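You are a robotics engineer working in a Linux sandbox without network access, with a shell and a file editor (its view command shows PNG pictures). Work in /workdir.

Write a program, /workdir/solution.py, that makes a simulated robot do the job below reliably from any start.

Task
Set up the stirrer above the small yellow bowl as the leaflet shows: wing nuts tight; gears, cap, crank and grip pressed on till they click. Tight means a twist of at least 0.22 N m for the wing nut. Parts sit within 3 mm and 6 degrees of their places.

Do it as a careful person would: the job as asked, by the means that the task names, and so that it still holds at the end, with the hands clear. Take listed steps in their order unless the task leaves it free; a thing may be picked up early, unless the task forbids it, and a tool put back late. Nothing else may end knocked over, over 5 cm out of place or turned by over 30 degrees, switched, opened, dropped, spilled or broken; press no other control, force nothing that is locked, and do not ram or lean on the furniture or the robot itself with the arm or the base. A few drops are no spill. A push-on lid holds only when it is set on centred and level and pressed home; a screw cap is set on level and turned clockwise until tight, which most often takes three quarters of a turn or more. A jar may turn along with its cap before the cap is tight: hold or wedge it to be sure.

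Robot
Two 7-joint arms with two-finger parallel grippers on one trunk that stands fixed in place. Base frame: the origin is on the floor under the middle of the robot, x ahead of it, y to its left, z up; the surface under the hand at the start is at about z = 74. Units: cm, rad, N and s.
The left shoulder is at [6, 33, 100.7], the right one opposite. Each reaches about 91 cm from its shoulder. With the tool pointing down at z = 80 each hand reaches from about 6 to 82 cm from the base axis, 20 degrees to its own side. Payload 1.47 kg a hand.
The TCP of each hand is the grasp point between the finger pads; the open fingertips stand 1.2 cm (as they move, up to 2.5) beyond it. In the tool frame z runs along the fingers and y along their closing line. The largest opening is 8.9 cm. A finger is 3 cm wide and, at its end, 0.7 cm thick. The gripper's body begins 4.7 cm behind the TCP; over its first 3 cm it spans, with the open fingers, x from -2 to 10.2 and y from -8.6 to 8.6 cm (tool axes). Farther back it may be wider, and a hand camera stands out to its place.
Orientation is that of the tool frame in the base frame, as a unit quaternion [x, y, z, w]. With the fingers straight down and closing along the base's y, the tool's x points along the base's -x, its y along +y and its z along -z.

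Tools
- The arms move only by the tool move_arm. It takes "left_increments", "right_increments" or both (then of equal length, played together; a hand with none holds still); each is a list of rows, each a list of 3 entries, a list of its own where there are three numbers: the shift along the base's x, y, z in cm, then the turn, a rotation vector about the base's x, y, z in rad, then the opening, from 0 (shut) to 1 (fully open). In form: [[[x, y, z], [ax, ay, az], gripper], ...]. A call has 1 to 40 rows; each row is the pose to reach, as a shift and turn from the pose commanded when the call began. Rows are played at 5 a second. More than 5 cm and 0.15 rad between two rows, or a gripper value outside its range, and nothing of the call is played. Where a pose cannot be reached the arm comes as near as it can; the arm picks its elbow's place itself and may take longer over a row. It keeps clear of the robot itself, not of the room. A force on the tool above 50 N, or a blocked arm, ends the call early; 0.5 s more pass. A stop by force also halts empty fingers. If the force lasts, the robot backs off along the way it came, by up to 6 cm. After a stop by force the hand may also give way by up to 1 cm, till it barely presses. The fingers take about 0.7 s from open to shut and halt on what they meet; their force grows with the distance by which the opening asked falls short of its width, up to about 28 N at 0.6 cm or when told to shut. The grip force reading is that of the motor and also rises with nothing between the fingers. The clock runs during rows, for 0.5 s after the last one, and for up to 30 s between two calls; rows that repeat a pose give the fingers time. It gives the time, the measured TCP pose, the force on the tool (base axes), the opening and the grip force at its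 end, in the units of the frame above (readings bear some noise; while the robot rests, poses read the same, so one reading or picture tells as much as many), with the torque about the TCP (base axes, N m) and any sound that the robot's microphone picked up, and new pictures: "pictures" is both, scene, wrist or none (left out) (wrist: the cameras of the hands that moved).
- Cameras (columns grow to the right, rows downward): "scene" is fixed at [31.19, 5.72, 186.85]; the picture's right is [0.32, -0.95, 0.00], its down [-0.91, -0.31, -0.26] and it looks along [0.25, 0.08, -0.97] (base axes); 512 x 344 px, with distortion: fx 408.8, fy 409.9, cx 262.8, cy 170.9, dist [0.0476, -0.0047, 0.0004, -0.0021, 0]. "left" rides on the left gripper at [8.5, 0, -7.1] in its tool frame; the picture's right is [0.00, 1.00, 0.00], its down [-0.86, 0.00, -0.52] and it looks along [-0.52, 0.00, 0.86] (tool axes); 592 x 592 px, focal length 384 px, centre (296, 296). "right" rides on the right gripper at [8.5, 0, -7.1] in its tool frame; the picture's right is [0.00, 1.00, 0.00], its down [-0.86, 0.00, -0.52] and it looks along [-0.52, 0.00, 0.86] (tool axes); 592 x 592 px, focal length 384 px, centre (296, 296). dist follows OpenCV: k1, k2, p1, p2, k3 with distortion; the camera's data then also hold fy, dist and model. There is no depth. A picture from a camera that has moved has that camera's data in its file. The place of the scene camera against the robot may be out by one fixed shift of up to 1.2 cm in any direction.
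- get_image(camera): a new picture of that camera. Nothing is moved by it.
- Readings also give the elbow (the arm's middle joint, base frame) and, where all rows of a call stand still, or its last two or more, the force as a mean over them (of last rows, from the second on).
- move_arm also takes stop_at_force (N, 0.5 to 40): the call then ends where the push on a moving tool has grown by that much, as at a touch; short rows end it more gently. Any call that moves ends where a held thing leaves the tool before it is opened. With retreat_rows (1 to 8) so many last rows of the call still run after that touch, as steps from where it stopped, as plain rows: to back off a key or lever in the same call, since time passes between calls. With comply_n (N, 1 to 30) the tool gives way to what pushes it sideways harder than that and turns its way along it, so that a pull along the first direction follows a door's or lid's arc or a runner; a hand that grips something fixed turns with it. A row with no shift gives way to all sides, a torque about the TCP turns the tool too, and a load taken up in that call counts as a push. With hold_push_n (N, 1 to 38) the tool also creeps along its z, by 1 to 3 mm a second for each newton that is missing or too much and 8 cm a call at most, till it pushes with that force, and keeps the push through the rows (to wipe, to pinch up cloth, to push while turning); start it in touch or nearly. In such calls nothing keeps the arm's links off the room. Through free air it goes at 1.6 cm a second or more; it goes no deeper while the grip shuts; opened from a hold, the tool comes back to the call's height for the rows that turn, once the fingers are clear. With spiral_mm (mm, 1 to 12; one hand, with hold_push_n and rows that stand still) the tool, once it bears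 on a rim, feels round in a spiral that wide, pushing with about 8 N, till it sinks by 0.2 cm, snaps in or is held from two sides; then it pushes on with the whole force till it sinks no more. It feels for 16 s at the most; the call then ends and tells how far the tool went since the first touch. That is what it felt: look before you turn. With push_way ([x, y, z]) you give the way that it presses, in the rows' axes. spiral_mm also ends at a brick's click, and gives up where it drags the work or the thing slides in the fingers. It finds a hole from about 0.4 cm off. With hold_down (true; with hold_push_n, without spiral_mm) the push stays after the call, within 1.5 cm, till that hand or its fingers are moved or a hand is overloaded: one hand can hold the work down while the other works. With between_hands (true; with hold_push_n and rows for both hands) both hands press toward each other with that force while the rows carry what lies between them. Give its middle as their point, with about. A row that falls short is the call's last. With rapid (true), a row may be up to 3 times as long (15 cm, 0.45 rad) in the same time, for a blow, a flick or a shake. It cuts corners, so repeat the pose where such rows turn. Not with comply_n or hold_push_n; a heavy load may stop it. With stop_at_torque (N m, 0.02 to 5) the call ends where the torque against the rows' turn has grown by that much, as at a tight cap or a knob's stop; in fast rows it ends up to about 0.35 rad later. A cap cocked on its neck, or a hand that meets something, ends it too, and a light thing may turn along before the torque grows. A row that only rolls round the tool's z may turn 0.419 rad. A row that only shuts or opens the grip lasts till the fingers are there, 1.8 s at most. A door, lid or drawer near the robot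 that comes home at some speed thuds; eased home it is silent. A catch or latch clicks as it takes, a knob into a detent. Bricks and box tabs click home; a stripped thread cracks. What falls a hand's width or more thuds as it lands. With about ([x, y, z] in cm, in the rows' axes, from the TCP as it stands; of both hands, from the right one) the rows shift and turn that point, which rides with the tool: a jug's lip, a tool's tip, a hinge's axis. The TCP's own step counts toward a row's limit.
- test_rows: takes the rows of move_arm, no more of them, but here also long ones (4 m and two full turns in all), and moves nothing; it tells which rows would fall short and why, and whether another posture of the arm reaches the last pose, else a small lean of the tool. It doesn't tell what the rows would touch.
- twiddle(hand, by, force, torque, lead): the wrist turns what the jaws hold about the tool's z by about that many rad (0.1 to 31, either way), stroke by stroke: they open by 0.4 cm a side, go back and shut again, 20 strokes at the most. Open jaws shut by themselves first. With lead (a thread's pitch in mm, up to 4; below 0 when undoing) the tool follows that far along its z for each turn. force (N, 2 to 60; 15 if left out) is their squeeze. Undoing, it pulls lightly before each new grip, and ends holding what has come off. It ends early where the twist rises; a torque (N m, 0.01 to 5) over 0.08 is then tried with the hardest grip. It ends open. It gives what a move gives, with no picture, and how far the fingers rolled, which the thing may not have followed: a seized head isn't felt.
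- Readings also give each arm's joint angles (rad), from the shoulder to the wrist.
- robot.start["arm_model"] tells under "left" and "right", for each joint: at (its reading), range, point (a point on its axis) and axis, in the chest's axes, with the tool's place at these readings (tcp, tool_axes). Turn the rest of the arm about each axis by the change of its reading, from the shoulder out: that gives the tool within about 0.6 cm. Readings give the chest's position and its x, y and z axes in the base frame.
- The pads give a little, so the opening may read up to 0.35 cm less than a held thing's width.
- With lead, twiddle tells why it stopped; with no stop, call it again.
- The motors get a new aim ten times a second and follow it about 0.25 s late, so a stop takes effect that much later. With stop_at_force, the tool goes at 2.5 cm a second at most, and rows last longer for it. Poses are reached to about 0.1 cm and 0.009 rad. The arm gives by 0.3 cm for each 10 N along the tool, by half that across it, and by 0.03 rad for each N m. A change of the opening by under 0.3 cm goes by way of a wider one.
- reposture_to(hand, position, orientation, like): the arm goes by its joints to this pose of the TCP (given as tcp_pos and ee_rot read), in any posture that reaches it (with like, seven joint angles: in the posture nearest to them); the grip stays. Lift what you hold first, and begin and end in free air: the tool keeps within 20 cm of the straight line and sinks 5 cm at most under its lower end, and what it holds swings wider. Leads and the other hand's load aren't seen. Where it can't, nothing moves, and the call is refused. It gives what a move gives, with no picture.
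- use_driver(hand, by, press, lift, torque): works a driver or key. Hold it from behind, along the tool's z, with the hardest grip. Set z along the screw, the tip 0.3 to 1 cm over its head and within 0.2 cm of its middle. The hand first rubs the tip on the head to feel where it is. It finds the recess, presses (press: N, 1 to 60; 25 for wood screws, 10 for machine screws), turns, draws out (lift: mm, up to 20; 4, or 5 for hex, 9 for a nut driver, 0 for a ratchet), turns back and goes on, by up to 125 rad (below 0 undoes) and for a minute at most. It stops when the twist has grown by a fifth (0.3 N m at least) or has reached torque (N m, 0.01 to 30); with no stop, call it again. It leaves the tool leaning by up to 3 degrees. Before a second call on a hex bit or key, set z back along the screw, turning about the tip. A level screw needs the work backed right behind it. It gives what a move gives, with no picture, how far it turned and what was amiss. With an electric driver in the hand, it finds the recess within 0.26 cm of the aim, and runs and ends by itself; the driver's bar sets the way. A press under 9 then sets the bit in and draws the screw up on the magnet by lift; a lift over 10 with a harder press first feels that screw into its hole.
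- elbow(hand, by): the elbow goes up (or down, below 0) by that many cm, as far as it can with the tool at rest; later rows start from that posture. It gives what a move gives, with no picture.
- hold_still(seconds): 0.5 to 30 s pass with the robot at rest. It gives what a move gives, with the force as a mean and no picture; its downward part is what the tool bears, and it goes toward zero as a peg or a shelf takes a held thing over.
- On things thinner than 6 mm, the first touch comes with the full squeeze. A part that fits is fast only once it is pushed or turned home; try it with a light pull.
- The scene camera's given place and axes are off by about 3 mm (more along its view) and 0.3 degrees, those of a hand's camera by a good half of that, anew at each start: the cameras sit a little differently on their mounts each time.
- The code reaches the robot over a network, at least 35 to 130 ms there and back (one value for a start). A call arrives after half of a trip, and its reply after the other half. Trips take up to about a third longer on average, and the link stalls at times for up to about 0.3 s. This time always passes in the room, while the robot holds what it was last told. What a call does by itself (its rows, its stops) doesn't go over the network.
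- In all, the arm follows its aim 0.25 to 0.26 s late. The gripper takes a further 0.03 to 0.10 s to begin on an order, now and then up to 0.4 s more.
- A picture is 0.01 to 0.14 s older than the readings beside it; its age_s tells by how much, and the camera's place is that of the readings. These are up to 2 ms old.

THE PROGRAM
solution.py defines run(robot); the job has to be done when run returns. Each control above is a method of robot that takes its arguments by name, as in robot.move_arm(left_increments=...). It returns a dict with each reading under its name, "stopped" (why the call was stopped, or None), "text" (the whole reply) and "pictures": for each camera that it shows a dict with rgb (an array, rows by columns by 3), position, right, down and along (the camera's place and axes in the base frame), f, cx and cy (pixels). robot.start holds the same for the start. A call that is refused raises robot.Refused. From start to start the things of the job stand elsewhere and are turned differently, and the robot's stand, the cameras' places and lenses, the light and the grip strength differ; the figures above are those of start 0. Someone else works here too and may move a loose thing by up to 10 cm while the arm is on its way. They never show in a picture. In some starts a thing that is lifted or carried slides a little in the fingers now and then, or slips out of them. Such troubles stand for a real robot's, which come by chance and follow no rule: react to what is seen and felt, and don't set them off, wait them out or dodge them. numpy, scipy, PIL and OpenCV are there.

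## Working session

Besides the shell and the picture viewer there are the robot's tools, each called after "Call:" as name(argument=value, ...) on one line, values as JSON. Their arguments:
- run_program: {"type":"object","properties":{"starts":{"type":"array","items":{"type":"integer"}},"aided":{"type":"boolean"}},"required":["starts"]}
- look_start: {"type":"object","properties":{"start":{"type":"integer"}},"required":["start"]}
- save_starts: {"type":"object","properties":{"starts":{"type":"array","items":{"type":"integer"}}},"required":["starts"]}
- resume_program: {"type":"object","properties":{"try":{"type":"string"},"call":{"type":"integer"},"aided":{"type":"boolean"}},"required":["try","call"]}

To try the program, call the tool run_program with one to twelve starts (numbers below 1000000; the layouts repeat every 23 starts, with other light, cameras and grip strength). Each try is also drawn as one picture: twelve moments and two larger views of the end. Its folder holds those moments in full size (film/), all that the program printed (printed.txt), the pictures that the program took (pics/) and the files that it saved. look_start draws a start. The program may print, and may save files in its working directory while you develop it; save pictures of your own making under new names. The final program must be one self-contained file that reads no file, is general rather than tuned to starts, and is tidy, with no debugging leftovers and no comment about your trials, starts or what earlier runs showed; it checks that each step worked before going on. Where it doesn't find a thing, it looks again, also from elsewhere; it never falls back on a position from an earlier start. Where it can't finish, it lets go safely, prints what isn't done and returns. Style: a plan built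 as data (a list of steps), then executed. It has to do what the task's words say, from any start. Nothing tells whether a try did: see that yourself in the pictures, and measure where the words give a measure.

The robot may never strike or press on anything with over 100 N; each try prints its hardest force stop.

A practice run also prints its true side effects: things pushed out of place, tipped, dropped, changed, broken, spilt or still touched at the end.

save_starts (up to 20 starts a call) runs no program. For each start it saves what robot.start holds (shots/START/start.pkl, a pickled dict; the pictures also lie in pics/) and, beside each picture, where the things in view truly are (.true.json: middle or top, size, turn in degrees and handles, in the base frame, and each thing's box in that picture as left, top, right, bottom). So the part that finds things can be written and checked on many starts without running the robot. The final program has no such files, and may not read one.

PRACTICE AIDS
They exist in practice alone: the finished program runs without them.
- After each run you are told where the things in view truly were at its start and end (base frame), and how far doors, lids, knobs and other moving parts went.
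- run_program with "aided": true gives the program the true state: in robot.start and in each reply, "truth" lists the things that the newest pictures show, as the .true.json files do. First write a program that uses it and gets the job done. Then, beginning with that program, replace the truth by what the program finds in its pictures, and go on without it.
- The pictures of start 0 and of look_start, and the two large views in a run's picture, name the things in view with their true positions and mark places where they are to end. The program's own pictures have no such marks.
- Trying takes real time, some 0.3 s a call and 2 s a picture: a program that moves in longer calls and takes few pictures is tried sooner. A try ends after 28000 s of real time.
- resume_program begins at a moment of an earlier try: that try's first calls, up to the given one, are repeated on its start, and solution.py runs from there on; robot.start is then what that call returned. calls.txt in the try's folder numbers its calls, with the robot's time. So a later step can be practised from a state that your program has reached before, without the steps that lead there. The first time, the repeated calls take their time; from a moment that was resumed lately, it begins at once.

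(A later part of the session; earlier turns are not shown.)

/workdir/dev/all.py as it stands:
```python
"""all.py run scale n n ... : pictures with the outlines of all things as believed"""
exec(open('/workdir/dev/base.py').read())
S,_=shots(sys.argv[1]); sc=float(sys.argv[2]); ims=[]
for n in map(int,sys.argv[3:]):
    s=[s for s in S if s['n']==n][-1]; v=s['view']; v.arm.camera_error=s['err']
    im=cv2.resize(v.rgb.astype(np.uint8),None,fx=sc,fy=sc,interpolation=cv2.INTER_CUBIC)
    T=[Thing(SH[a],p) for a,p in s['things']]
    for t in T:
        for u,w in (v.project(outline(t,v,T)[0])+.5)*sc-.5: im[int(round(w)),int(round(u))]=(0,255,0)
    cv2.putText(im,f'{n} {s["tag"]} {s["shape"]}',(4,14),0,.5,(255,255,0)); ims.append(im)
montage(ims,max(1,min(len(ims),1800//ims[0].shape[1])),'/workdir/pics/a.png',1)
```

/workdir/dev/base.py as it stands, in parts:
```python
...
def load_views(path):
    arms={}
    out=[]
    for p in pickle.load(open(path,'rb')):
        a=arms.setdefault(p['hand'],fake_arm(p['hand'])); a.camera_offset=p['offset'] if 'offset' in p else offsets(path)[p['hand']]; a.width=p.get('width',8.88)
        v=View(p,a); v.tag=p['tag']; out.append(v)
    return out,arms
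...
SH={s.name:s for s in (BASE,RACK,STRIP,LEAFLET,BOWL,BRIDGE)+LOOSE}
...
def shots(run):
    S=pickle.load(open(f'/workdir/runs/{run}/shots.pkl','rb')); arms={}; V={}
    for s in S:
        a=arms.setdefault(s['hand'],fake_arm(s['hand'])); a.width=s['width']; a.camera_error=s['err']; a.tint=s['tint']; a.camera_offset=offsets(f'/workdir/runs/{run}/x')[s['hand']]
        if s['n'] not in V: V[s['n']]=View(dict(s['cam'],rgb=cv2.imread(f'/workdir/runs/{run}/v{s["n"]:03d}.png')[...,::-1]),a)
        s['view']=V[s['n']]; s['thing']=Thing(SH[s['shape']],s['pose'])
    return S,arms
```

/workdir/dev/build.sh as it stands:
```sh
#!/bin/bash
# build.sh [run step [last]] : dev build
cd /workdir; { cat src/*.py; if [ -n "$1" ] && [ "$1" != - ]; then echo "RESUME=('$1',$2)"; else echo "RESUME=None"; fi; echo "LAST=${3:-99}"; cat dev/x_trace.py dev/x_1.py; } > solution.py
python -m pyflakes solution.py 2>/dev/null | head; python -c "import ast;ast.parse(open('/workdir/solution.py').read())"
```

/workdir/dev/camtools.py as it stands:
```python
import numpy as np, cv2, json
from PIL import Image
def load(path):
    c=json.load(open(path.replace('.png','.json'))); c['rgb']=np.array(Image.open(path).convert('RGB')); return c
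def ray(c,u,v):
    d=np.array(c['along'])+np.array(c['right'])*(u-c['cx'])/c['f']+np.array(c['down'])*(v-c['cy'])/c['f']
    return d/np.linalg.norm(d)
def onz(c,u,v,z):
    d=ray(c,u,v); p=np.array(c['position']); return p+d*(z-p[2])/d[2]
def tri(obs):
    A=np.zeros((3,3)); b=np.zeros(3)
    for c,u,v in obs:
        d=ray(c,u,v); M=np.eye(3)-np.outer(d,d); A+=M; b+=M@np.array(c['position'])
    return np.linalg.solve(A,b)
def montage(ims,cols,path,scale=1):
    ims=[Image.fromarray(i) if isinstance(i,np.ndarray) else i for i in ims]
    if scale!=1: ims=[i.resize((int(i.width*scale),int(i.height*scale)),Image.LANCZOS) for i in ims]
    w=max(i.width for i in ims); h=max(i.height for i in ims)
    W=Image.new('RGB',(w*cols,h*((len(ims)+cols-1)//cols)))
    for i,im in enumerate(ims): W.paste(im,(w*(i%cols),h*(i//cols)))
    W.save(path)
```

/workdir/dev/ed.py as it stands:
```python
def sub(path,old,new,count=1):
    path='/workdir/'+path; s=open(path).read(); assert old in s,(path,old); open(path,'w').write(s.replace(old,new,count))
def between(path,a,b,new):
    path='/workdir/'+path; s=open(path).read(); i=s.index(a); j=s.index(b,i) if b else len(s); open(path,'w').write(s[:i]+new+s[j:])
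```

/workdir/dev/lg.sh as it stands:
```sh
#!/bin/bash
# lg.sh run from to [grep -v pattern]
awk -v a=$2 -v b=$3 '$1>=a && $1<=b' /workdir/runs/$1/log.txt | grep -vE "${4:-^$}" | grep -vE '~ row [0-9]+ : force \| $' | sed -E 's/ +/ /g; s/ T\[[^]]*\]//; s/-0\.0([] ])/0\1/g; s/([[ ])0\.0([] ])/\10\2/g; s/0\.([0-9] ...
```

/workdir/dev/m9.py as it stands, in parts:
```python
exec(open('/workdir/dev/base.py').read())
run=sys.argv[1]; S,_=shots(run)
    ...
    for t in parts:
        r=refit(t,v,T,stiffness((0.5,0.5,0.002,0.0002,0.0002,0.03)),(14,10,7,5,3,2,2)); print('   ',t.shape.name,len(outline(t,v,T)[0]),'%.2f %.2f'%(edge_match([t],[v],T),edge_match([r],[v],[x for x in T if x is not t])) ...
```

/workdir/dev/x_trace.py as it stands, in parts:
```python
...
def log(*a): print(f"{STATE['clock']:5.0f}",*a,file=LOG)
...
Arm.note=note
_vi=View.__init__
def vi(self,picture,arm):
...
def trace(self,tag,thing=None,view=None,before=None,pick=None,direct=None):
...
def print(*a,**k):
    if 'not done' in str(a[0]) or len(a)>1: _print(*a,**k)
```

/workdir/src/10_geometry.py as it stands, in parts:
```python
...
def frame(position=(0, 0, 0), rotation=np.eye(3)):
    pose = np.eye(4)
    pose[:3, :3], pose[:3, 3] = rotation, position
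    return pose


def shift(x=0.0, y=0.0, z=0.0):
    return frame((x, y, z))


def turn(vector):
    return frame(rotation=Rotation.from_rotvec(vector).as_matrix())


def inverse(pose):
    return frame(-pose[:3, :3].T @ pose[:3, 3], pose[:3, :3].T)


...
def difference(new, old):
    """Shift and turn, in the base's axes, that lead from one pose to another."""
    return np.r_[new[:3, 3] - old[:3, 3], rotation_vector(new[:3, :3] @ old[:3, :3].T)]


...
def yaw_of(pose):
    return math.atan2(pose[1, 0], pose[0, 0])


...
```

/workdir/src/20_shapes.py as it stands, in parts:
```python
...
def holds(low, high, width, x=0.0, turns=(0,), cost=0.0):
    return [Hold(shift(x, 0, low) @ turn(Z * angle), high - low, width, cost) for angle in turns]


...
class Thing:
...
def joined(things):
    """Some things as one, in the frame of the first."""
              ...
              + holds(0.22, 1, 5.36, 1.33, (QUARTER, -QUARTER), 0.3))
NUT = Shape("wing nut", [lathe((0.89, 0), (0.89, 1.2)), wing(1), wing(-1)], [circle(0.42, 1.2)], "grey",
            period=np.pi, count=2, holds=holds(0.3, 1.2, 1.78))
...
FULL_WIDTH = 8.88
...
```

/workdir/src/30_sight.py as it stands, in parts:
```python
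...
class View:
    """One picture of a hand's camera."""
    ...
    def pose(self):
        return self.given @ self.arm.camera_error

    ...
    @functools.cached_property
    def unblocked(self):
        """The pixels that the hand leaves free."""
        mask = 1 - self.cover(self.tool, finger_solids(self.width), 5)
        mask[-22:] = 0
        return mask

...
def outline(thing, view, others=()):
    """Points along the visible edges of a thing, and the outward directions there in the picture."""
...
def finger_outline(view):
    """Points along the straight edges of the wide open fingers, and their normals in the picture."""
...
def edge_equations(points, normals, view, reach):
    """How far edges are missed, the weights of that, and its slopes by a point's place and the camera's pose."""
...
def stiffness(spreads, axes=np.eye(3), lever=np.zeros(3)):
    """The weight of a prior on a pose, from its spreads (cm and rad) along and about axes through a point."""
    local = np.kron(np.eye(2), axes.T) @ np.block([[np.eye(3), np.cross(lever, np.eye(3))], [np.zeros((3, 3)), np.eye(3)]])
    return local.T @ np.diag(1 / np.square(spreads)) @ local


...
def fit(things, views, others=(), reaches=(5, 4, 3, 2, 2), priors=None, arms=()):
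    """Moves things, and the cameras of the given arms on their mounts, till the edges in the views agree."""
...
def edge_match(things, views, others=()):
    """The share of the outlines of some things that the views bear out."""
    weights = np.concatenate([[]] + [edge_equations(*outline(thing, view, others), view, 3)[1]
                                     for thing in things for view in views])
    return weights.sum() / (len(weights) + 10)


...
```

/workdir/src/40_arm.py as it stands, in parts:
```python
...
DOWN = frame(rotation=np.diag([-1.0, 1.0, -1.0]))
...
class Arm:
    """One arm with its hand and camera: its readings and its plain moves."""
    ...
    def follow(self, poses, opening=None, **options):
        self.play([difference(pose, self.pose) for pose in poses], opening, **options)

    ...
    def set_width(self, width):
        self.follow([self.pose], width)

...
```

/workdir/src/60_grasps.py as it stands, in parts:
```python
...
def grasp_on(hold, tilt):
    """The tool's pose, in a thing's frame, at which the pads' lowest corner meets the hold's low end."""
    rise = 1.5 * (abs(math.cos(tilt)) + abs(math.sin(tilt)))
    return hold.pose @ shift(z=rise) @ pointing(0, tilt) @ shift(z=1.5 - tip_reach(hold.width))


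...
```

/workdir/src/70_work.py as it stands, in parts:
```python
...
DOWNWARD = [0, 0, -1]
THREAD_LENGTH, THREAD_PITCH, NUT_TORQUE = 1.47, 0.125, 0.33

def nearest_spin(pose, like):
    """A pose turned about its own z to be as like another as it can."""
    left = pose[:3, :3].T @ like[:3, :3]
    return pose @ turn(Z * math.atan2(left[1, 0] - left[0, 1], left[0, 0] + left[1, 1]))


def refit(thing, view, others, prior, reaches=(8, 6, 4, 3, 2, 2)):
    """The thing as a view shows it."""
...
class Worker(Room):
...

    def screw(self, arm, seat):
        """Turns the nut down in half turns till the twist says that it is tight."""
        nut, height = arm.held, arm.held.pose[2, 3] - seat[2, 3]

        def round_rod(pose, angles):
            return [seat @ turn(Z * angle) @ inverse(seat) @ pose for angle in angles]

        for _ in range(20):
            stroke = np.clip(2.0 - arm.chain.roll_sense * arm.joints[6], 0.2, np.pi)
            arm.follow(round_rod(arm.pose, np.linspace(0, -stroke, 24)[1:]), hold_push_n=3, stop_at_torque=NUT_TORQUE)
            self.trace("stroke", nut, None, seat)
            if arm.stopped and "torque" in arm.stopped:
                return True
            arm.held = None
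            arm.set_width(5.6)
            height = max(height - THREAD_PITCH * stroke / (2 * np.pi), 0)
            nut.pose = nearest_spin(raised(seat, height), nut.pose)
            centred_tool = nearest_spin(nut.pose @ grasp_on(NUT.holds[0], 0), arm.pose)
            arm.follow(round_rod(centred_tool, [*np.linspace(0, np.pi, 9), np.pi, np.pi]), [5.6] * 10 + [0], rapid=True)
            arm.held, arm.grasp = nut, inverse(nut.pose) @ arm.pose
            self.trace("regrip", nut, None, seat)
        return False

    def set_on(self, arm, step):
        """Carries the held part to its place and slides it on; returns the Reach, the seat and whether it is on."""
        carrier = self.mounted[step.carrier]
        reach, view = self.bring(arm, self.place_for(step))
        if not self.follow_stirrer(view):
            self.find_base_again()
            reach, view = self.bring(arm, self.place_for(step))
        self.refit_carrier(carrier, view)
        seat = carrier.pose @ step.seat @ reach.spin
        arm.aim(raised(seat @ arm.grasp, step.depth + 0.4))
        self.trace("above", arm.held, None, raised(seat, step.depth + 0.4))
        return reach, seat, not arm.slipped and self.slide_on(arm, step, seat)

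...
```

View /workdir/pics/a.png

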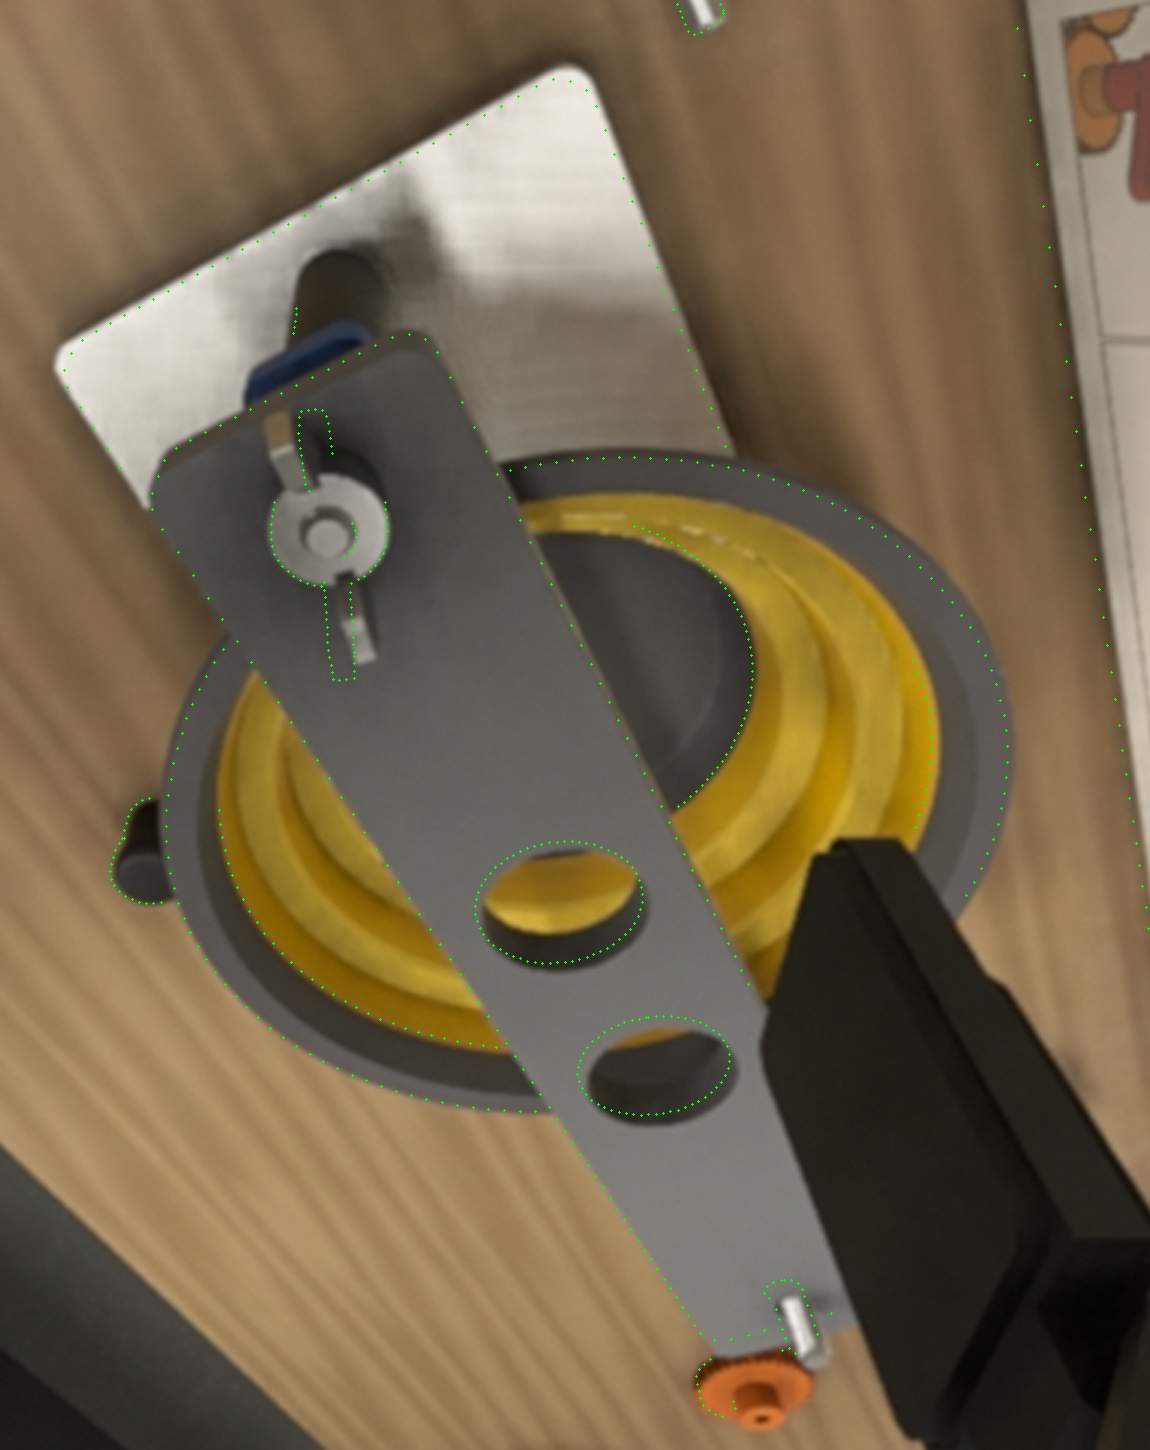

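```bash
cd /workdir; export OMP_NUM_THREADS=1 OPENBLAS_NUM_THREADS=1; grep survey runs/014_start*/log.txt | cut -c1-150; cat > /tmp/a.py <<'E'
exec(open('/workdir/dev/base.py').read())
S,_=shots(sys.argv[1])
CAMERA=stiffness((1,1,1,.02,.02,.02))
for s in S:
    if s['tag']!='mounted' : continue
    v=s['view']; v.arm.camera_error=s['err']; v.width=5; v.__dict__.pop('unblocked',None)
    T=[Thing(SH[a],p) for a,p in s['things']]
    T2=[t for t in T if len(outline(t,v,T)[0])>20]; v.width=8.88
    m0=edge_match(T2,[v],T); FW=FULL_WIDTH; FULL_WIDTH=99
    fit(T2,[v],T,(10,7,5,4,3,2,2),[stiffness((.1,.1,.01,.001,.001,.005))]*len(T2),[v.arm]); FULL_WIDTH=FW
    print(s['n'],s['hand'],s['shape'][:6],len(T2),'%.2f %.2f'%(m0,edge_match(T2,[v],T)),difference(v.arm.camera_error,s['err'])*(1,1,1,57,57,57),'z %.1f yaw %.2f'%(s['tool'][2,3],yaw_of(s['tool']@DOWN)), s['cam']['f'])
E
python /tmp/a.py 014_start18
```

```text
runs/014_start15/log.txt:   31 survey 20 ['[0.10 -0.04 0.03][0.1 -0.0 -0.1]', '[0.24 -0.08 0.25][0.1 0.1 0.1]']
runs/014_start16/log.txt:   32 survey 21 ['[-0.01 -0.04 -0.02][-0.1 -0.2 -0.1]', '[0.01 -0.05 -0.08][-0.1 -0.0 0.0]']
runs/014_start18/log.txt:   30 survey 21 ['[0.07 -0.03 0.18][0.0 0.1 0.1]', '[-0.18 -0.06 0.05][-0.1 0.0 -0.1]']
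runs/014_start19/log.txt:   31 survey 21 ['[-0.02 -0.20 -0.11][0.0 -0.1 0.0]', '[0.07 0.00 -0.13][-0.1 -0.0 -0.1]']
runs/014_start20/log.txt:   30 survey 20 ['[0.21 -0.14 0.24][-0.1 0.2 -0.1]', '[0.12 0.20 -0.10][-0.1 0.3 0.1]']
runs/014_start22/log.txt:   30 survey 21 ['[0.08 0.09 -0.00][-0.0 -0.1 0.0]', '[-0.10 0.06 -0.20][0.2 -0.0 -0.2]']
runs/014_start4/log.txt:   34 survey 21 ['[-0.05 0.16 -0.20][-0.1 0.2 0.0]', '[0.14 0.10 0.18][0.0 -0.0 0.1]']
runs/014_start7/log.txt:   29 survey 21 ['[-0.17 0.04 0.01][0.0 -0.0 0.1]', '[0.01 -0.06 0.16][-0.1 -0.1 0.0]']
runs/014_start8/log.txt:   31 survey 21 ['[0.15 -0.04 0.18][0.1 0.2 -0.1]', '[0.09 -0.08 0.03][0.0 0.0 -0.0]']
6 left bowl 4 0.40 0.57 [-0.024 -0.143  0.007 -0.162  0.156 -0.024] z 89.5 yaw 2.36 384.4
10 left pillar 13 0.49 0.63 [ 0.045  0.003 -0.08   0.054 -0.142 -0.116] z 101.8 yaw -1.57 384.4
14 left pillar 16 0.58 0.72 [-0.024 -0.086  0.039 -0.027 -0.016 -0.045] z 102.1 yaw -1.82 384.4
18 left rim cl 13 0.50 0.64 [ 0.013 -0.086 -0.017 -0.017 -0.069 -0.078] z 94.6 yaw -1.57 384.4
22 left rim cl 11 0.62 0.70 [-0.017 -0.1    0.023 -0.194  0.061 -0.008] z 94.8 yaw 1.57 384.4
26 left spacer 8 0.41 0.59 [ 0.079 -0.007 -0.096 -0.012 -0.147 -0.105] z 94.8 yaw -3.13 384.4
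30 left spacer 7 0.53 0.69 [-0.049 -0.052 -0.046 -0.079  0.074 -0.135] z 94.7 yaw 2.88 384.4
35 left bridge 6 0.49 0.71 [-0.023 -0.167 -0.084 -0.386  0.08   0.006] z 97.4 yaw 1.57 384.4
39 left wing n 9 0.24 0.57 [ 0.088  0.045  0.299  0.231 -0.28  -0.121] z 97.8 yaw -2.06 384.4
```

```bash
cd /workdir; export OMP_NUM_THREADS=1 OPENBLAS_NUM_THREADS=1; cat > dev/m10.py <<'E'
exec(open('/workdir/dev/base.py').read())
S,_=shots(sys.argv[1]); n0=int(sys.argv[2]); n1=int(sys.argv[3])
CAMERA=stiffness((1,1,1,.02,.02,.02)); seen=set()
for s in S[::-1]:
    if s['n'] in seen or not n0<=s['n']<=n1 or s['tag'] in('anchor',): continue
    seen.add(s['n'])
    v=s['view']; v.arm.camera_error=s['err']
    T=[Thing(SH[a],p) for a,p in s['things']]
    T2=[t for t in T if len(outline(t,v,T)[0])>20 and np.linalg.norm(t.heart-s['tool'][:3,3])>4]
    m0=edge_match(T2,[v],T); FW=FULL_WIDTH; FULL_WIDTH=99
    fit(T2,[v],T,(10,7,5,4,3,2,2),[stiffness((.1,.1,.01,.001,.001,.005))]*len(T2),[v.arm]); FULL_WIDTH=FW
    d=difference(v.given@v.arm.camera_error,v.given@s['err'])
    v.arm.camera_error=s['err']
    fo=edge_equations(*finger_outline(v),v,4) if v.width>8.7 else None
    print(s['n'],s['hand'],s['tag'][:5],s['shape'][:6],len(T2),'%.2f'%m0,(d*(1,1,1,57,57,57)).round(2),'at',s['tool'][:3,3].round(0),'yaw %.2f'%yaw_of(s['tool']@DOWN), 'fing %.2f %.2f'%(fo[1].mean(),(fo[0]*fo[1]).sum()/fo[1].sum()) if fo else '')
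E
python dev/m10.py 014_start18 35 52; echo; python dev/m10.py 014_start8 33 44
```

```text
52 left held wing n 0 0.00 [0.07 0.07 0.18 0.14 0.02 0.01] at [53. 48. 81.] yaw -3.14 
50 left hover wing n 4 0.29 [ 0.06 -0.06  0.67  0.31  1.06  0.02] at [53.  0. 86.] yaw 0.00 fing 0.86 0.10
49 left held wing n 1 0.11 [-0.14 -0.04  0.02 -0.13  0.07  0.03] at [53. -0. 81.] yaw 0.01 
47 left hover wing n 4 0.31 [-0.09 -0.32  0.77  0.56  1.09  0.43] at [53.  0. 86.] yaw 0.00 fing 0.87 0.08
46 left held wing n 2 0.15 [ 0.21 -0.08  0.63  0.81  1.49  0.27] at [53. -0. 90.] yaw -0.00 
44 left hover wing n 6 0.33 [ 0.17 -0.01 -0.    0.02  0.47  0.15] at [73. -0. 86.] yaw 1.81 fing 0.83 0.01
42 left hover wing n 6 0.34 [ 0.09 -0.03 -0.    0.07  0.28  0.14] at [73. -0. 86.] yaw 1.80 fing 0.80 -0.00
40 left hover wing n 6 0.28 [-0.27  0.27  0.41  0.43 -0.23  0.42] at [73. -0. 86.] yaw -1.34 fing 0.84 0.00
39 left carri tips b 9 0.28 [ 0.04 -0.13 -0.32  0.1   0.31 -0.  ] at [64. 36. 98.] yaw -2.06 fing 0.84 0.04
38 left carri tips b 6 0.48 [ 0.03 -0.17 -0.04  0.34  0.14 -0.1 ] at [64. 36. 97.] yaw 2.11 
36 left hover wing n 7 0.41 [-0.22  0.01 -0.16 -0.18 -0.45  0.12] at [ 57. -13.  86.] yaw 0.45 fing 0.86 0.02
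35 left carri tips b 7 0.56 [ 0.03 -0.23 -0.05  0.42  0.11  0.02] at [64. 24. 97.] yaw 1.57 fing 0.87 -0.03

43 right held wing n 11 0.34 [ 0.18 -0.1   0.27  0.46  0.23  0.09] at [ 45.  -1. 100.] yaw -2.57 
41 right hover wing n 7 0.40 [-0.12 -0.02  0.05 -0.   -0.31  0.08] at [ 43. -33.  86.] yaw 2.11 fing 0.86 -0.01
40 left carri tips b 7 0.32 [ 0.04  0.11  0.6  -0.63  0.26 -0.05] at [45. 27. 99.] yaw 1.90 fing 0.91 0.06
39 left carri tips b 4 0.40 [ 0.03  0.09  0.17 -0.22 -0.1   0.19] at [45. 27. 97.] yaw 2.90 
37 left hover wing n 7 0.38 [-0.06  0.05  0.01 -0.25  0.03 -0.05] at [ 29. -25.  86.] yaw 1.20 fing 0.70 -0.02
36 left carri tips b 7 0.64 [-0.03 -0.06  0.08 -0.07  0.12 -0.03] at [45.  6. 97.] yaw 1.57 fing 0.70 -0.02
35 left carri tips b 6 0.52 [ 0.06  0.03 -0.02  0.05  0.23  0.1 ] at [45.  6. 96.] yaw 1.57 
33 left hover bridge 2 0.52 [-0.14 -0.01 -0.03  0.05 -0.04 -0.02] at [26. 11. 86.] yaw 1.27 fing 0.84 0.01
```

```bash
cd /workdir; export OMP_NUM_THREADS=1 OPENBLAS_NUM_THREADS=1; cat > /tmp/a.py <<'E'
exec(open('/workdir/dev/base.py').read())
for run,n in (('014_start18',39),('014_start8',40)):
    S,arms=shots(run)
    s=[s for s in S if s['n']==n][-1]
    T=[Thing(SH[a],p) for a,p in s['things']]; base=T[0]
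    parts=[t for t in T if np.linalg.norm((t.pose-base.pose)[:2,3])<14 and (t is base or t.pose[2,3]>75.3) and t.pose[2,3]<91]
    others=[t for t in T if t not in parts]; W=joined(parts); print(run,base.pose[:3,3],np.degrees(yaw_of(base.pose)))
    for p in sorted(glob.glob(f'/workdir/runs/{run}/search*.pkl')):
        V,A=load_views(p)
        for k,a in A.items(): a.camera_error=[s for s in S if s['hand']==k][-1]['err']
        for v in V:
          if len(outline(W,v,others)[0])>300:
            R=[]
            for dx,dy in itertools.product((-.4,.4),repeat=2):
                t=refit(Thing(W.shape,shift(dx,dy)@W.pose),v,others,stiffness((0.5,0.5,0.5,0.02,0.02,0.03)),(14,10,7,5,3,2,2)); R.append((edge_match([t],[v],others),difference(t.pose,W.pose)*(1,1,1,57,57,57)))
            R.sort(key=lambda r:-r[0]); print(' ',p[-11:],v.arm.name,'%.2f'%R[0][0],R[0][1].round(2))
E
python /tmp/a.py | head -30; python dev/all.py 014_start8 1.5 39 40
```

```text
014_start18 [64.056 23.737 74.028] 90.00155405450872Traceback (most recent call last):
  File "/tmp/a.py", line 10, in <module>
    for k,a in A.items(): a.camera_error=[s for s in S if s['hand']==k][-1]['err']
                                         ~~~~~~~~~~~~~~~~~~~~~~~~~~~~~~^^^^
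IndexError: list index out of range
```

View /workdir/pics/a.png

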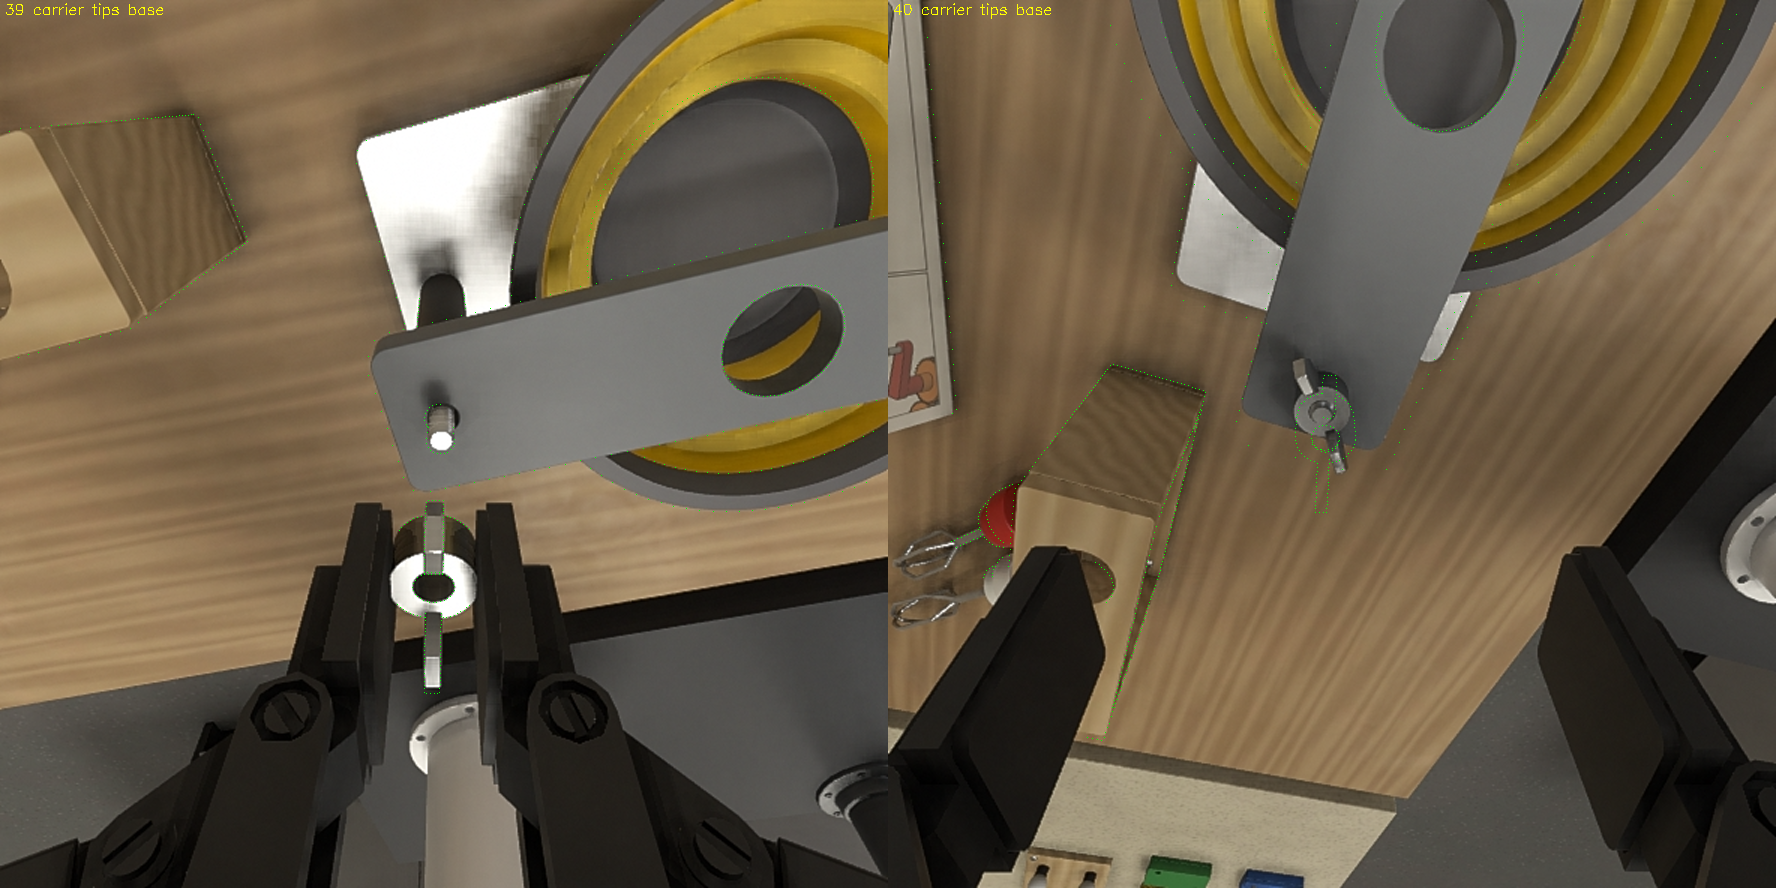

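```bash
cd /workdir; for r in 8 16 19; do awk '/cp08/{p=1} /cp09/{p=0} p' runs/014_start$r/log.txt | grep -E 'stroke|above|sunk|carrier|stirrer|held' | sed -E 's/ +/ /g; s/wing nut //; s/\]\[[^]]*\]/]/; s/ T\[[^]]*\]//' | cut -c1-70 | awk 'NR<=12 || NR%3==0'; echo; done
```

```text
 389 held d[0.11 -0.00 0.10] edge 0.68 col 0.65 #39
 389 stirrer 0.20 0.21 301 [ 0.06 -0.045 0.013]
 389 carrier tips d[0.06 -0.04 -0.00] edge 0.39 #39
 392 above d[0.08 -0.04 0.09] w 1.82 F[-0.5 0.4 -0.2] j7 0.03
 394 sunk d[0.11 -0.05 1.27] w 1.82 F[-0.7 -0.4 0.4] j7 0.03
 398 sunk d[0.05 -0.14 1.11] w 1.82 F[-1.3 -2.6 -0.4] j7 0.02
 400 sunk d[0.04 -0.14 0.70] w 1.82 F[-2.6 -2.7 0.8] j7 0.02
 405 stroke d[0.19 -0.02 0.54] w 1.69 F[5.0 -4.0 -0.6] j7 -1.95
 415 stroke d[-0.33 -0.27 0.50] w 1.66 F[-4.9 -8.9 3.1] j7 -1.94
 425 stroke d[-0.34 -0.21 0.42] w 1.71 F[-4.9 -6.9 2.7] j7 -1.92
 435 stroke d[-0.27 -0.21 0.34] w 1.70 F[-9.1 -1.2 2.9] j7 -1.93
 445 stroke d[-0.18 -0.18 0.30] w 1.65 F[-8.0 -0.9 3.2] j7 -1.92
 476 stroke d[-0.08 -0.19 0.12] w 1.68 F[-3.5 -2.8 4.1] j7 -1.95
 506 stroke d[-0.07 -0.14 -0.07] w 1.66 F[-0.2 -3.9 3.0] j7 -1.93
 529 stirrer 0.03 0.16 217 [ 0.153 -0.146 0.034]

 458 held d[0.00 0.03 0.02] edge 0.65 col 0.23 #42
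 458 stirrer 0.24 0.26 385 [-0.006 -0.039 -0.002]
 458 carrier tips d[0.02 -0.01 -0.00] edge 0.56 #42
 460 above d[0.01 0.03 -0.07] w 1.80 F[0.3 -0.1 -0.7] j7 1.39
 462 sunk d[0.04 0.02 1.63] w 1.80 F[-0.7 0.1 1.6] j7 1.38
 466 sunk d[-0.02 0.13 1.16] w 1.80 F[1.8 1.9 0.6] j7 1.39
 468 sunk d[-0.02 0.18 0.93] w 1.80 F[-0.2 3.0 1.2] j7 1.39
 472 sunk d[-0.02 0.18 0.93] w 1.80 F[-1.9 2.8 5.5] j7 1.39
 477 sunk d[-0.02 0.17 0.89] w 1.80 F[-0.7 2.6 0.2] j7 1.39
 482 stroke d[-0.02 0.09 0.81] w 1.65 F[-0.8 6.6 1.8] j7 -1.74
 492 stroke d[-0.01 0.57 0.82] w 1.71 F[-3.7 7.1 2.9] j7 -1.76
 502 stroke d[0.09 0.53 0.76] w 1.73 F[-1.6 6.2 2.2] j7 -1.77
 532 stroke d[-0.03 0.63 0.57] w 1.71 F[-3.3 6.1 3.2] j7 -1.77
 562 stroke d[0.07 0.75 0.39] w 1.73 F[5.0 9.7 1.4] j7 -1.77
 592 stroke d[0.17 0.66 0.17] w 1.72 F[7.3 7.6 2.7] j7 -1.77
 607 carrier tips d[-0.01 -0.03 -0.00] edge 0.21 #43

 466 held d[0.14 -0.01 0.14] edge 0.70 col 0.64 #48
 466 stirrer 0.41 0.46 326 [-0.017 -0.061 0.003]
 466 carrier tips d[-0.01 -0.06 0.00] edge 0.52 #48
 469 above d[0.12 0.06 0.03] w 1.80 F[-0.2 -0.4 -0.2] j7 0.02
 470 sunk d[0.06 0.16 1.55] w 1.80 F[0.9 -0.1 0.5] j7 0.02
 475 sunk d[0.06 0.13 1.53] w 1.80 F[-0.5 0.9 1.6] j7 0.02
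 479 sunk d[0.05 0.12 1.53] w 1.80 F[-0.1 -1.4 0.8] j7 0.02
 484 sunk d[0.04 -0.01 1.17] w 1.80 F[1.7 -5.5 1.5] j7 0.01
 485 sunk d[0.05 -0.05 0.84] w 1.80 F[-0.6 -2.7 -0.6] j7 0.01
 490 stroke d[-0.06 -0.12 0.78] w 1.80 F[0.1 -8.5 2.8] j7 -1.98
 500 stroke d[-0.22 -0.08 0.71] w 1.78 F[-5.1 -3.1 3.4] j7 -1.97
 510 stroke d[-0.22 -0.08 0.66] w 1.80 F[-6.0 -1.3 1.6] j7 -1.98
 540 stroke d[-0.01 -0.04 0.45] w 1.83 F[-3.7 0.1 2.6] j7 -1.99
 569 stroke d[-0.03 -0.04 0.26] w 1.77 F[0.3 -0.5 2.5] j7 -2.00
 598 stroke d[-0.09 -0.02 0.08] w 1.68 F[-3.9 1.2 3.8] j7 -1.99
 610 carrier tips d[-0.01 0.02 0.00] edge 0.44 #49
```

```bash
cd /workdir; cat dev/truth.py; python - <<'E'
import json,glob
p=sorted(glob.glob('/workdir/shots/18/pics/*scene*true.json'))[0]
d=json.load(open(p)); print(str(d)[:900])
E
cat dev/ed.py
```

```text
import json,sys,pickle
def things(i):
    out=[]
    for c in ['scene','right','left']:
        d=json.load(open(f'/workdir/shots/{i}/pics/000_{c}.true.json'))
        for t in d['things']:
            if not any(o['name']==t['name'] and o['centre']==t['centre'] for o in out): out.append(t)
    return out
{'time_s': 0.0, 'things': [{'name': 'stirrer base', 'centre': [64.1, 23.6, 81.7], 'size': [30.0, 15.0, 15.4], 'yaw': 90.0, 'tilt': 0, 'foot_top_z': [74.0, 89.4], 'box': [201, 99, 298, 191]}, {'name': 'small folding bowl', 'centre': [45.5, 56.4, 78.1], 'size': [20.2, 20.2, 8.2], 'yaw': -113.0, 'tilt': 0, 'foot_top_z': [74.0, 82.2], 'box': [175, 200, 257, 267]}, {'name': 'stirrer bridge', 'centre': [42.2, 25.6, 74.6], 'size': [29.0, 5.2, 1.2], 'yaw': -97.0, 'tilt': 0, 'foot_top_z': [74.0, 75.2], 'box': [259, 164, 341, 222]}, {'name': 'red beater', 'centre': [67.3, 65.6, 75.7], 'size': [4.0, 4.0, 16.5], 'yaw': 114.0, 'tilt': 85, 'foot_top_z': [72.1, 79.3],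 'box': [109, 210, 163, 237]}, {'name': 'long pillar', 'centre': [57.5, -7.6, 78.1], 'size': [2.2, 2.2, 8.1], 'yaw': 139.0, 'tilt': 0, 'foot_top_z': [74.0, 82.1], 'box': [322, 101, 331, 124]}, {'name': 'rim clamp', 'centre': [51.6, -1.2, 7
def sub(path,old,new,count=1):
    path='/workdir/'+path; s=open(path).read(); assert old in s,(path,old); open(path,'w').write(s.replace(old,new,count))
def between(path,a,b,new):
    path='/workdir/'+path; s=open(path).read(); i=s.index(a); j=s.index(b,i) if b else len(s); open(path,'w').write(s[:i]+new+s[j:])
```

```bash
cd /workdir; PYTHONPATH=dev python - <<'E'
from ed import *
between('src/70_work.py','    def screw(self','    def set_on(','''    def screw(self, arm, seat):
        """Turns the nut down in half turns till the twist says that it is tight."""
        nut = arm.held
        axis = frame(nut.pose[:3, 3], seat[:3, :3])
        for count in range(20):
            stroke = np.clip(2.0 - arm.chain.roll_sense * arm.joints[6], 0.2, np.pi)
            poses = [axis @ turn(-Z * angle) @ inverse(axis) @ arm.pose for angle in np.linspace(0, stroke, 24)[1:]]
            arm.follow(poses, hold_push_n=3, stop_at_torque=NUT_TORQUE, **({"comply_n": 2} if count % 4 > 1 else {}))
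            self.trace(f"stroke {count % 4 > 1}", nut, None, axis)
            if arm.stopped and "torque" in arm.stopped:
                return True
            yielded = (arm.pose - poses[-1])[:3, 3] + GIVE * arm.force
            axis = frame(yielded * (1, 1, 0) * 0.4 * (stroke > 2) - Z * THREAD_PITCH * stroke / (2 * np.pi)) @ axis
            arm.held = None
            arm.set_width(5.6)
            nut.pose = nearest_spin(axis, nut.pose)
            tool = nearest_spin(nut.pose @ grasp_on(NUT.holds[0], 0), arm.pose)
            arm.follow([tool @ turn(-Z * angle) for angle in [*np.linspace(0, np.pi, 9), np.pi, np.pi]],
                       [5.6] * 10 + [0], rapid=True)
            arm.held, arm.grasp = nut, inverse(nut.pose) @ arm.pose
            self.trace("regrip", nut, None, seat)
        return False

''')
sub('src/70_work.py','THREAD_LENGTH, THREAD_PITCH','GIVE = 0.015            # cm for each N across the tool\nTHREAD_LENGTH, THREAD_PITCH')
sub('dev/x_trace.py','_vi=View.__init__','''TRUE={}
def tell(reply):
    now={}
    for t in reply.get('truth') or []:
        if t['name'] in ('stirrer base','small folding bowl','stirrer bridge') or t['centre'][2]>76.5 and 'pillar' not in t['name']:
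            key=(t['name'],tuple(t['centre']),t['yaw'],t['tilt'])
            if key not in TRUE: TRUE[key]=1; log('      T',t['name'],t['centre'],t['yaw'],t['tilt'])
_pic=Arm.picture
def pic(self):
    r=self.robot.get_image(camera=self.name); tell(r); return View(r['pictures'][self.name],self)
Arm.picture=pic
_vi=View.__init__''')
E
dev/build.sh 014_start18 8 9
```

```text
(no output)
```

Call:
resume_program(try="014_start18", call=221, aided=true)

```text
start 18: the program ran to its end; ended at 709 s after 254 calls; force stops 0; side effects: st nut1 is still touched; picture: runs/016_start18/film.png
truly, at the start (base frame, cm): stirrer base middle [64.1, 23.6, 81.7], turned 90.0 degrees; small folding bowl middle [45.5, 56.4, 78.1], turned -113.0 degrees; stirrer bridge middle [42.2, 25.6, 74.6], turned -97.0 degrees; red beater middle [67.3, 65.6, 75.7], turned 114.0 degrees; long pillar middle [57.5, -7.6, 78.1], turned 139.0 degrees; rim clamp middle [51.6, -1.2, 74.5], turned -121.0 degrees; short spacer middle [42.1, -6.7, 75.1], turned -26.0 degrees; white beater middle [73.6, 45.8, 75.7], turned -2.0 degrees; long pillar middle [47.6, -14.9, 78.1], turned -96.0 degrees; rim clamp middle [41.7, 4.4, 74.5], turned 65.0 degrees; short spacer middle [50.3, 10.8, 75.1], turned 43.0 degrees; wing nut middle [74.1, -4.1, 75.1], turned 103.0 degrees; wing nut middle [56.9, -13.2, 75.1], turned -154.0 degrees; beater gear middle [44.2, -26.6, 75.0], turned -72.0 degrees; beater gear middle [57.1, -20.9, 75.0], turned 1.0 degrees; spindle cap middle [79.2, -14.9, 74.7], turned -146.0 degrees
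truly, at the end (base frame, cm): stirrer base middle [64.1, 23.6, 81.7], turned 90.0 degrees; small folding bowl middle [64.1, 23.9, 79.5], turned 22.0 degrees; stirrer bridge middle [64.0, 23.7, 88.6], turned -90.0 degrees; red beater middle [67.3, 65.6, 75.7], turned 114.0 degrees; long pillar middle [64.1, 36.4, 79.5], turned -98.0 degrees; rim clamp middle [64.0, 35.1, 84.0], turned -92.0 degrees; short spacer middle [64.1, 36.4, 85.6], turned 46.0 degrees; white beater middle [73.6, 45.8, 75.7], turned -2.0 degrees; long pillar middle [63.6, 24.7, 76.8], turned 6.0 degrees; rim clamp middle [64.2, 12.1, 83.7], turned 89.0 degrees; short spacer middle [64.2, 10.8, 85.2], turned 50.0 degrees; wing nut middle [64.4, 22.2, 94.1], turned 90.0 degrees; beater gear middle [44.2, -26.6, 75.0], turned -72.0 degrees; beater gear middle [57.1, -20.9, 75.0], turned 1.0 degrees; stirrer crank middle [67.0, -11.8, 76.3], turned -150.0 degrees; crank grip middle [50.1, 23.1, 75.4], turned -111.0 degrees
not done left wing nut
```

```bash
cd /workdir; awk '/cp02/{p=1} /cp03/{p=0} p' runs/014_start18/log.txt | sed -E 's/ +/ /g; s/ T\[[^]]*\]//' | cut -c1-120; dev/lg.sh 016_start18 0 520 | head -50
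```

```text
 152 == cp02 call 81 right pillar
 152 route 0.1 pillar left direct=True hold 0 cost 0.05 steep 0.00 open 4.2 at [47.6 -14.9 74.0]
 154 hover pillar d[-0.08 -0.05 -0.00][-0.0 0.0 0.0] edge 0.81 col 0.87 #11
 159 closed pillar w 2.19 F[-0.1 -0.2 0.1] j7 0.86
 159 anchor pillar d[0.04 0.01 0.00][0.1 -0.1 -0.0] edge 0.82 col 0.90 #12
 164 held pillar d[0.01 0.02 -0.02][0.1 0.1 0.0] edge 0.90 col 0.93 #13
 164 stirrer 0.49 0.61 146 [-0.019 -0.052 -0.002]
 164 carrier tips d[0.01 0.01 -0.00][-0.0 0.0 0.0] edge 0.29 #13
 166 above pillar d[-0.01 0.03 0.06][0.0 -0.1 0.3] w 2.19 F[-0.5 -0.3 -0.1] j7 1.59
 168 sunk pillar d[0.00 0.13 13.52][-0.2 -0.1 0.3] w 2.19 F[0.5 -1.1 -0.4] j7 1.59
 170 sunk pillar d[-0.04 0.14 12.18][-0.2 -0.1 0.3] w 2.19 F[0.7 -0.7 -0.5] j7 1.59
 176 sunk pillar d[-0.09 0.01 0.98][0.2 0.1 0.1] w 2.19 F[0.4 -3.4 1.3] j7 1.57
 180 stirrer 0.56 0.58 110 [-0.001 0.018 0. ]
 180 mounted pillar d[-0.02 -0.02 -0.01][0.2 -0.1 -0.0] edge 0.73 col 0.87 #14
 180 carrier tips d[-0.00 0.00 -0.00][0.0 -0.0 -0.0] edge 0.42 #14
 0 == cp08 call 221 left wing nut
 0 route .1 wing nut left True hold 0 cost .08 steep .00 open 3.8 at [56.9 -13.1 74.0]
 354 T stirrer base [64.1, 23.6, 81.7] 9.0 0
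 354 T small folding bowl [64.1, 23.9, 79.5] 22.0 0
 354 T stirrer bridge [64.0, 23.7, 88.6] -9.0 0
 354 T rim clamp [64.0, 35.1, 84.0] -92.0 0
 354 T short spacer [64.1, 36.4, 85.6] 46.0 0
 354 T rim clamp [64.2, 12.1, 83.7] 9.0 8
 354 T short spacer [64.2, 1.8, 85.2] 5.0 4
 354 hover wing nut d[-.01 -.00 .00][0 .0 .3] edge .57 col .68 #1
 360 closed wing nut w 1.80 F[.3 .1 .4] j7 -1.94
 360 anchor wing nut d[.05 .07 .00][0 0 -.2] edge .57 col .61 #2
 366 T wing nut [64.1, 36.5, 95.3] -6.0 0
 366 held wing nut d[.07 .02 .03][-1.0 -.5 -.2] edge .67 col .63 #3
 366 stirrer .13 .25 250 [-.076 -.015 -.006]
 366 carrier tips d[-.01 .13 .00][0 0 0] edge .44 #3
 368 above wing nut d[-.02 -.02 -.05][.1 -.1 .1] w 1.80 F[.8 -.1 -.5] j7 -1.23
 370 sunk wing nut d[-.10 .10 1.40][.1 -.1 .1] w 1.80 F[-.2 -.4 .6] j7 -1.23
 373 wiggle .13 wing nut w 1.80 F[.8 -.3 3.8] j7 -1.23
 375 sunk wing nut d[-.09 .15 1.40][.2 -.5 .1] w 1.80 F[-.2 -.6 1.5] j7 -1.23
 378 wiggle .2 wing nut w 1.80 F[1.5 .4 1.9] j7 -1.23
 380 sunk wing nut d[-.07 .09 1.40][.1 0 .1] w 1.80 F[.3 .7 .4] j7 -1.23
 383 wiggle .3 wing nut w 1.80 F[1.9 0 2.9] j7 -1.23
 384 sunk wing nut d[-.09 .13 1.39][.1 0 .1] w 1.80 F[-.8 -1.2 .3] j7 -1.22
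 387 T rim clamp [64.2, 12.1, 83.7] 89.0 8
 387 T wing nut [64.2, 36.2, 94.7] -46.0 0
 387 held wing nut d[.03 -.01 -.03][-1.0 -1.0 -.3] edge .63 col .46 #4
 387 stirrer .03 .09 294 [-.343 -.098 -.041]
 390 T wing nut [65.2, 21.7, 94.1] -6.0 18
 394 T wing nut [62.3, 23.0, 94.2] 3.0 29
 394 search 21 
 394 !! the base is not in sight
 399 T wing nut [5.1, 53.9, 79.5] 0 0
 399 held wing nut d[.03 .04 .01][0 -.9 0] edge .70 col .53 #5
 403 down wing nut d[-.11 .01 .00][.1 .2 -.2] w 1.80 F[-.3 .1 .3] j7 -.76
 406 route .1 wing nut left True hold 0 cost .04 steep .00 open 3.8 at [5.0 54.0 74.0]
 408 hover wing nut d[-.11 .05 .00][0 0 -.1] edge .55 col .67 #6
 414 closed wing nut w 1.77 F[.1 .1 .4] j7 -.45
 414 anchor wing nut d[-.02 .02 .00][0 0 .1] edge .50 col .59 #7
 418 T wing nut [64.1, 36.2, 94.9] 0 0
 418 held wing nut d[.01 -.04 .02][0 -1.3 -.2] edge .63 col .55 #8
 418 stirrer .05 .13 346 [ .253 -.017 .016]
 420 T wing nut [66.7, 24.0, 94.0] 0 18
 424 T wing nut [64.2, 21.9, 94.1] 9.0 29
 424 search 21 
 424 !! the base is not in sight
 431 T wing nut [5.1, 54.1, 79.6] 0 0
 431 held wing nut d[.01 -.02 .07][0 -1.0 -.2] edge .67 col .53 #9
 435 down wing nut d[.01 -.02 -.01][-.1 0 -.3] w 1.77 F[-.7 .1 .1] j7 -.51
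 438 route .2 wing nut left True hold 0 cost .02 steep .00 open 3.8 at [5.0 54.0 74.0]
```

```bash
cd /workdir; ls runs/014_start18/film; head -c 600 runs/014_start18/printed.txt; python - <<'E'
import cv2
im=cv2.imread('/workdir/runs/014_start18/film.png'); print(im.shape)
h=im.shape[0]; cv2.imwrite('/workdir/pics/a.png',im[int(h*0.55):])
E
```

```text
00_0s.png
01_56s.png
02_80s.png
03_115s.png
04_150s.png
05_210s.png
06_263s.png
07_369s.png
08_464s.png
09_642s.png
10_751s.png
11_854s.png
not done right wing nut
(1000, 1280, 3)
```

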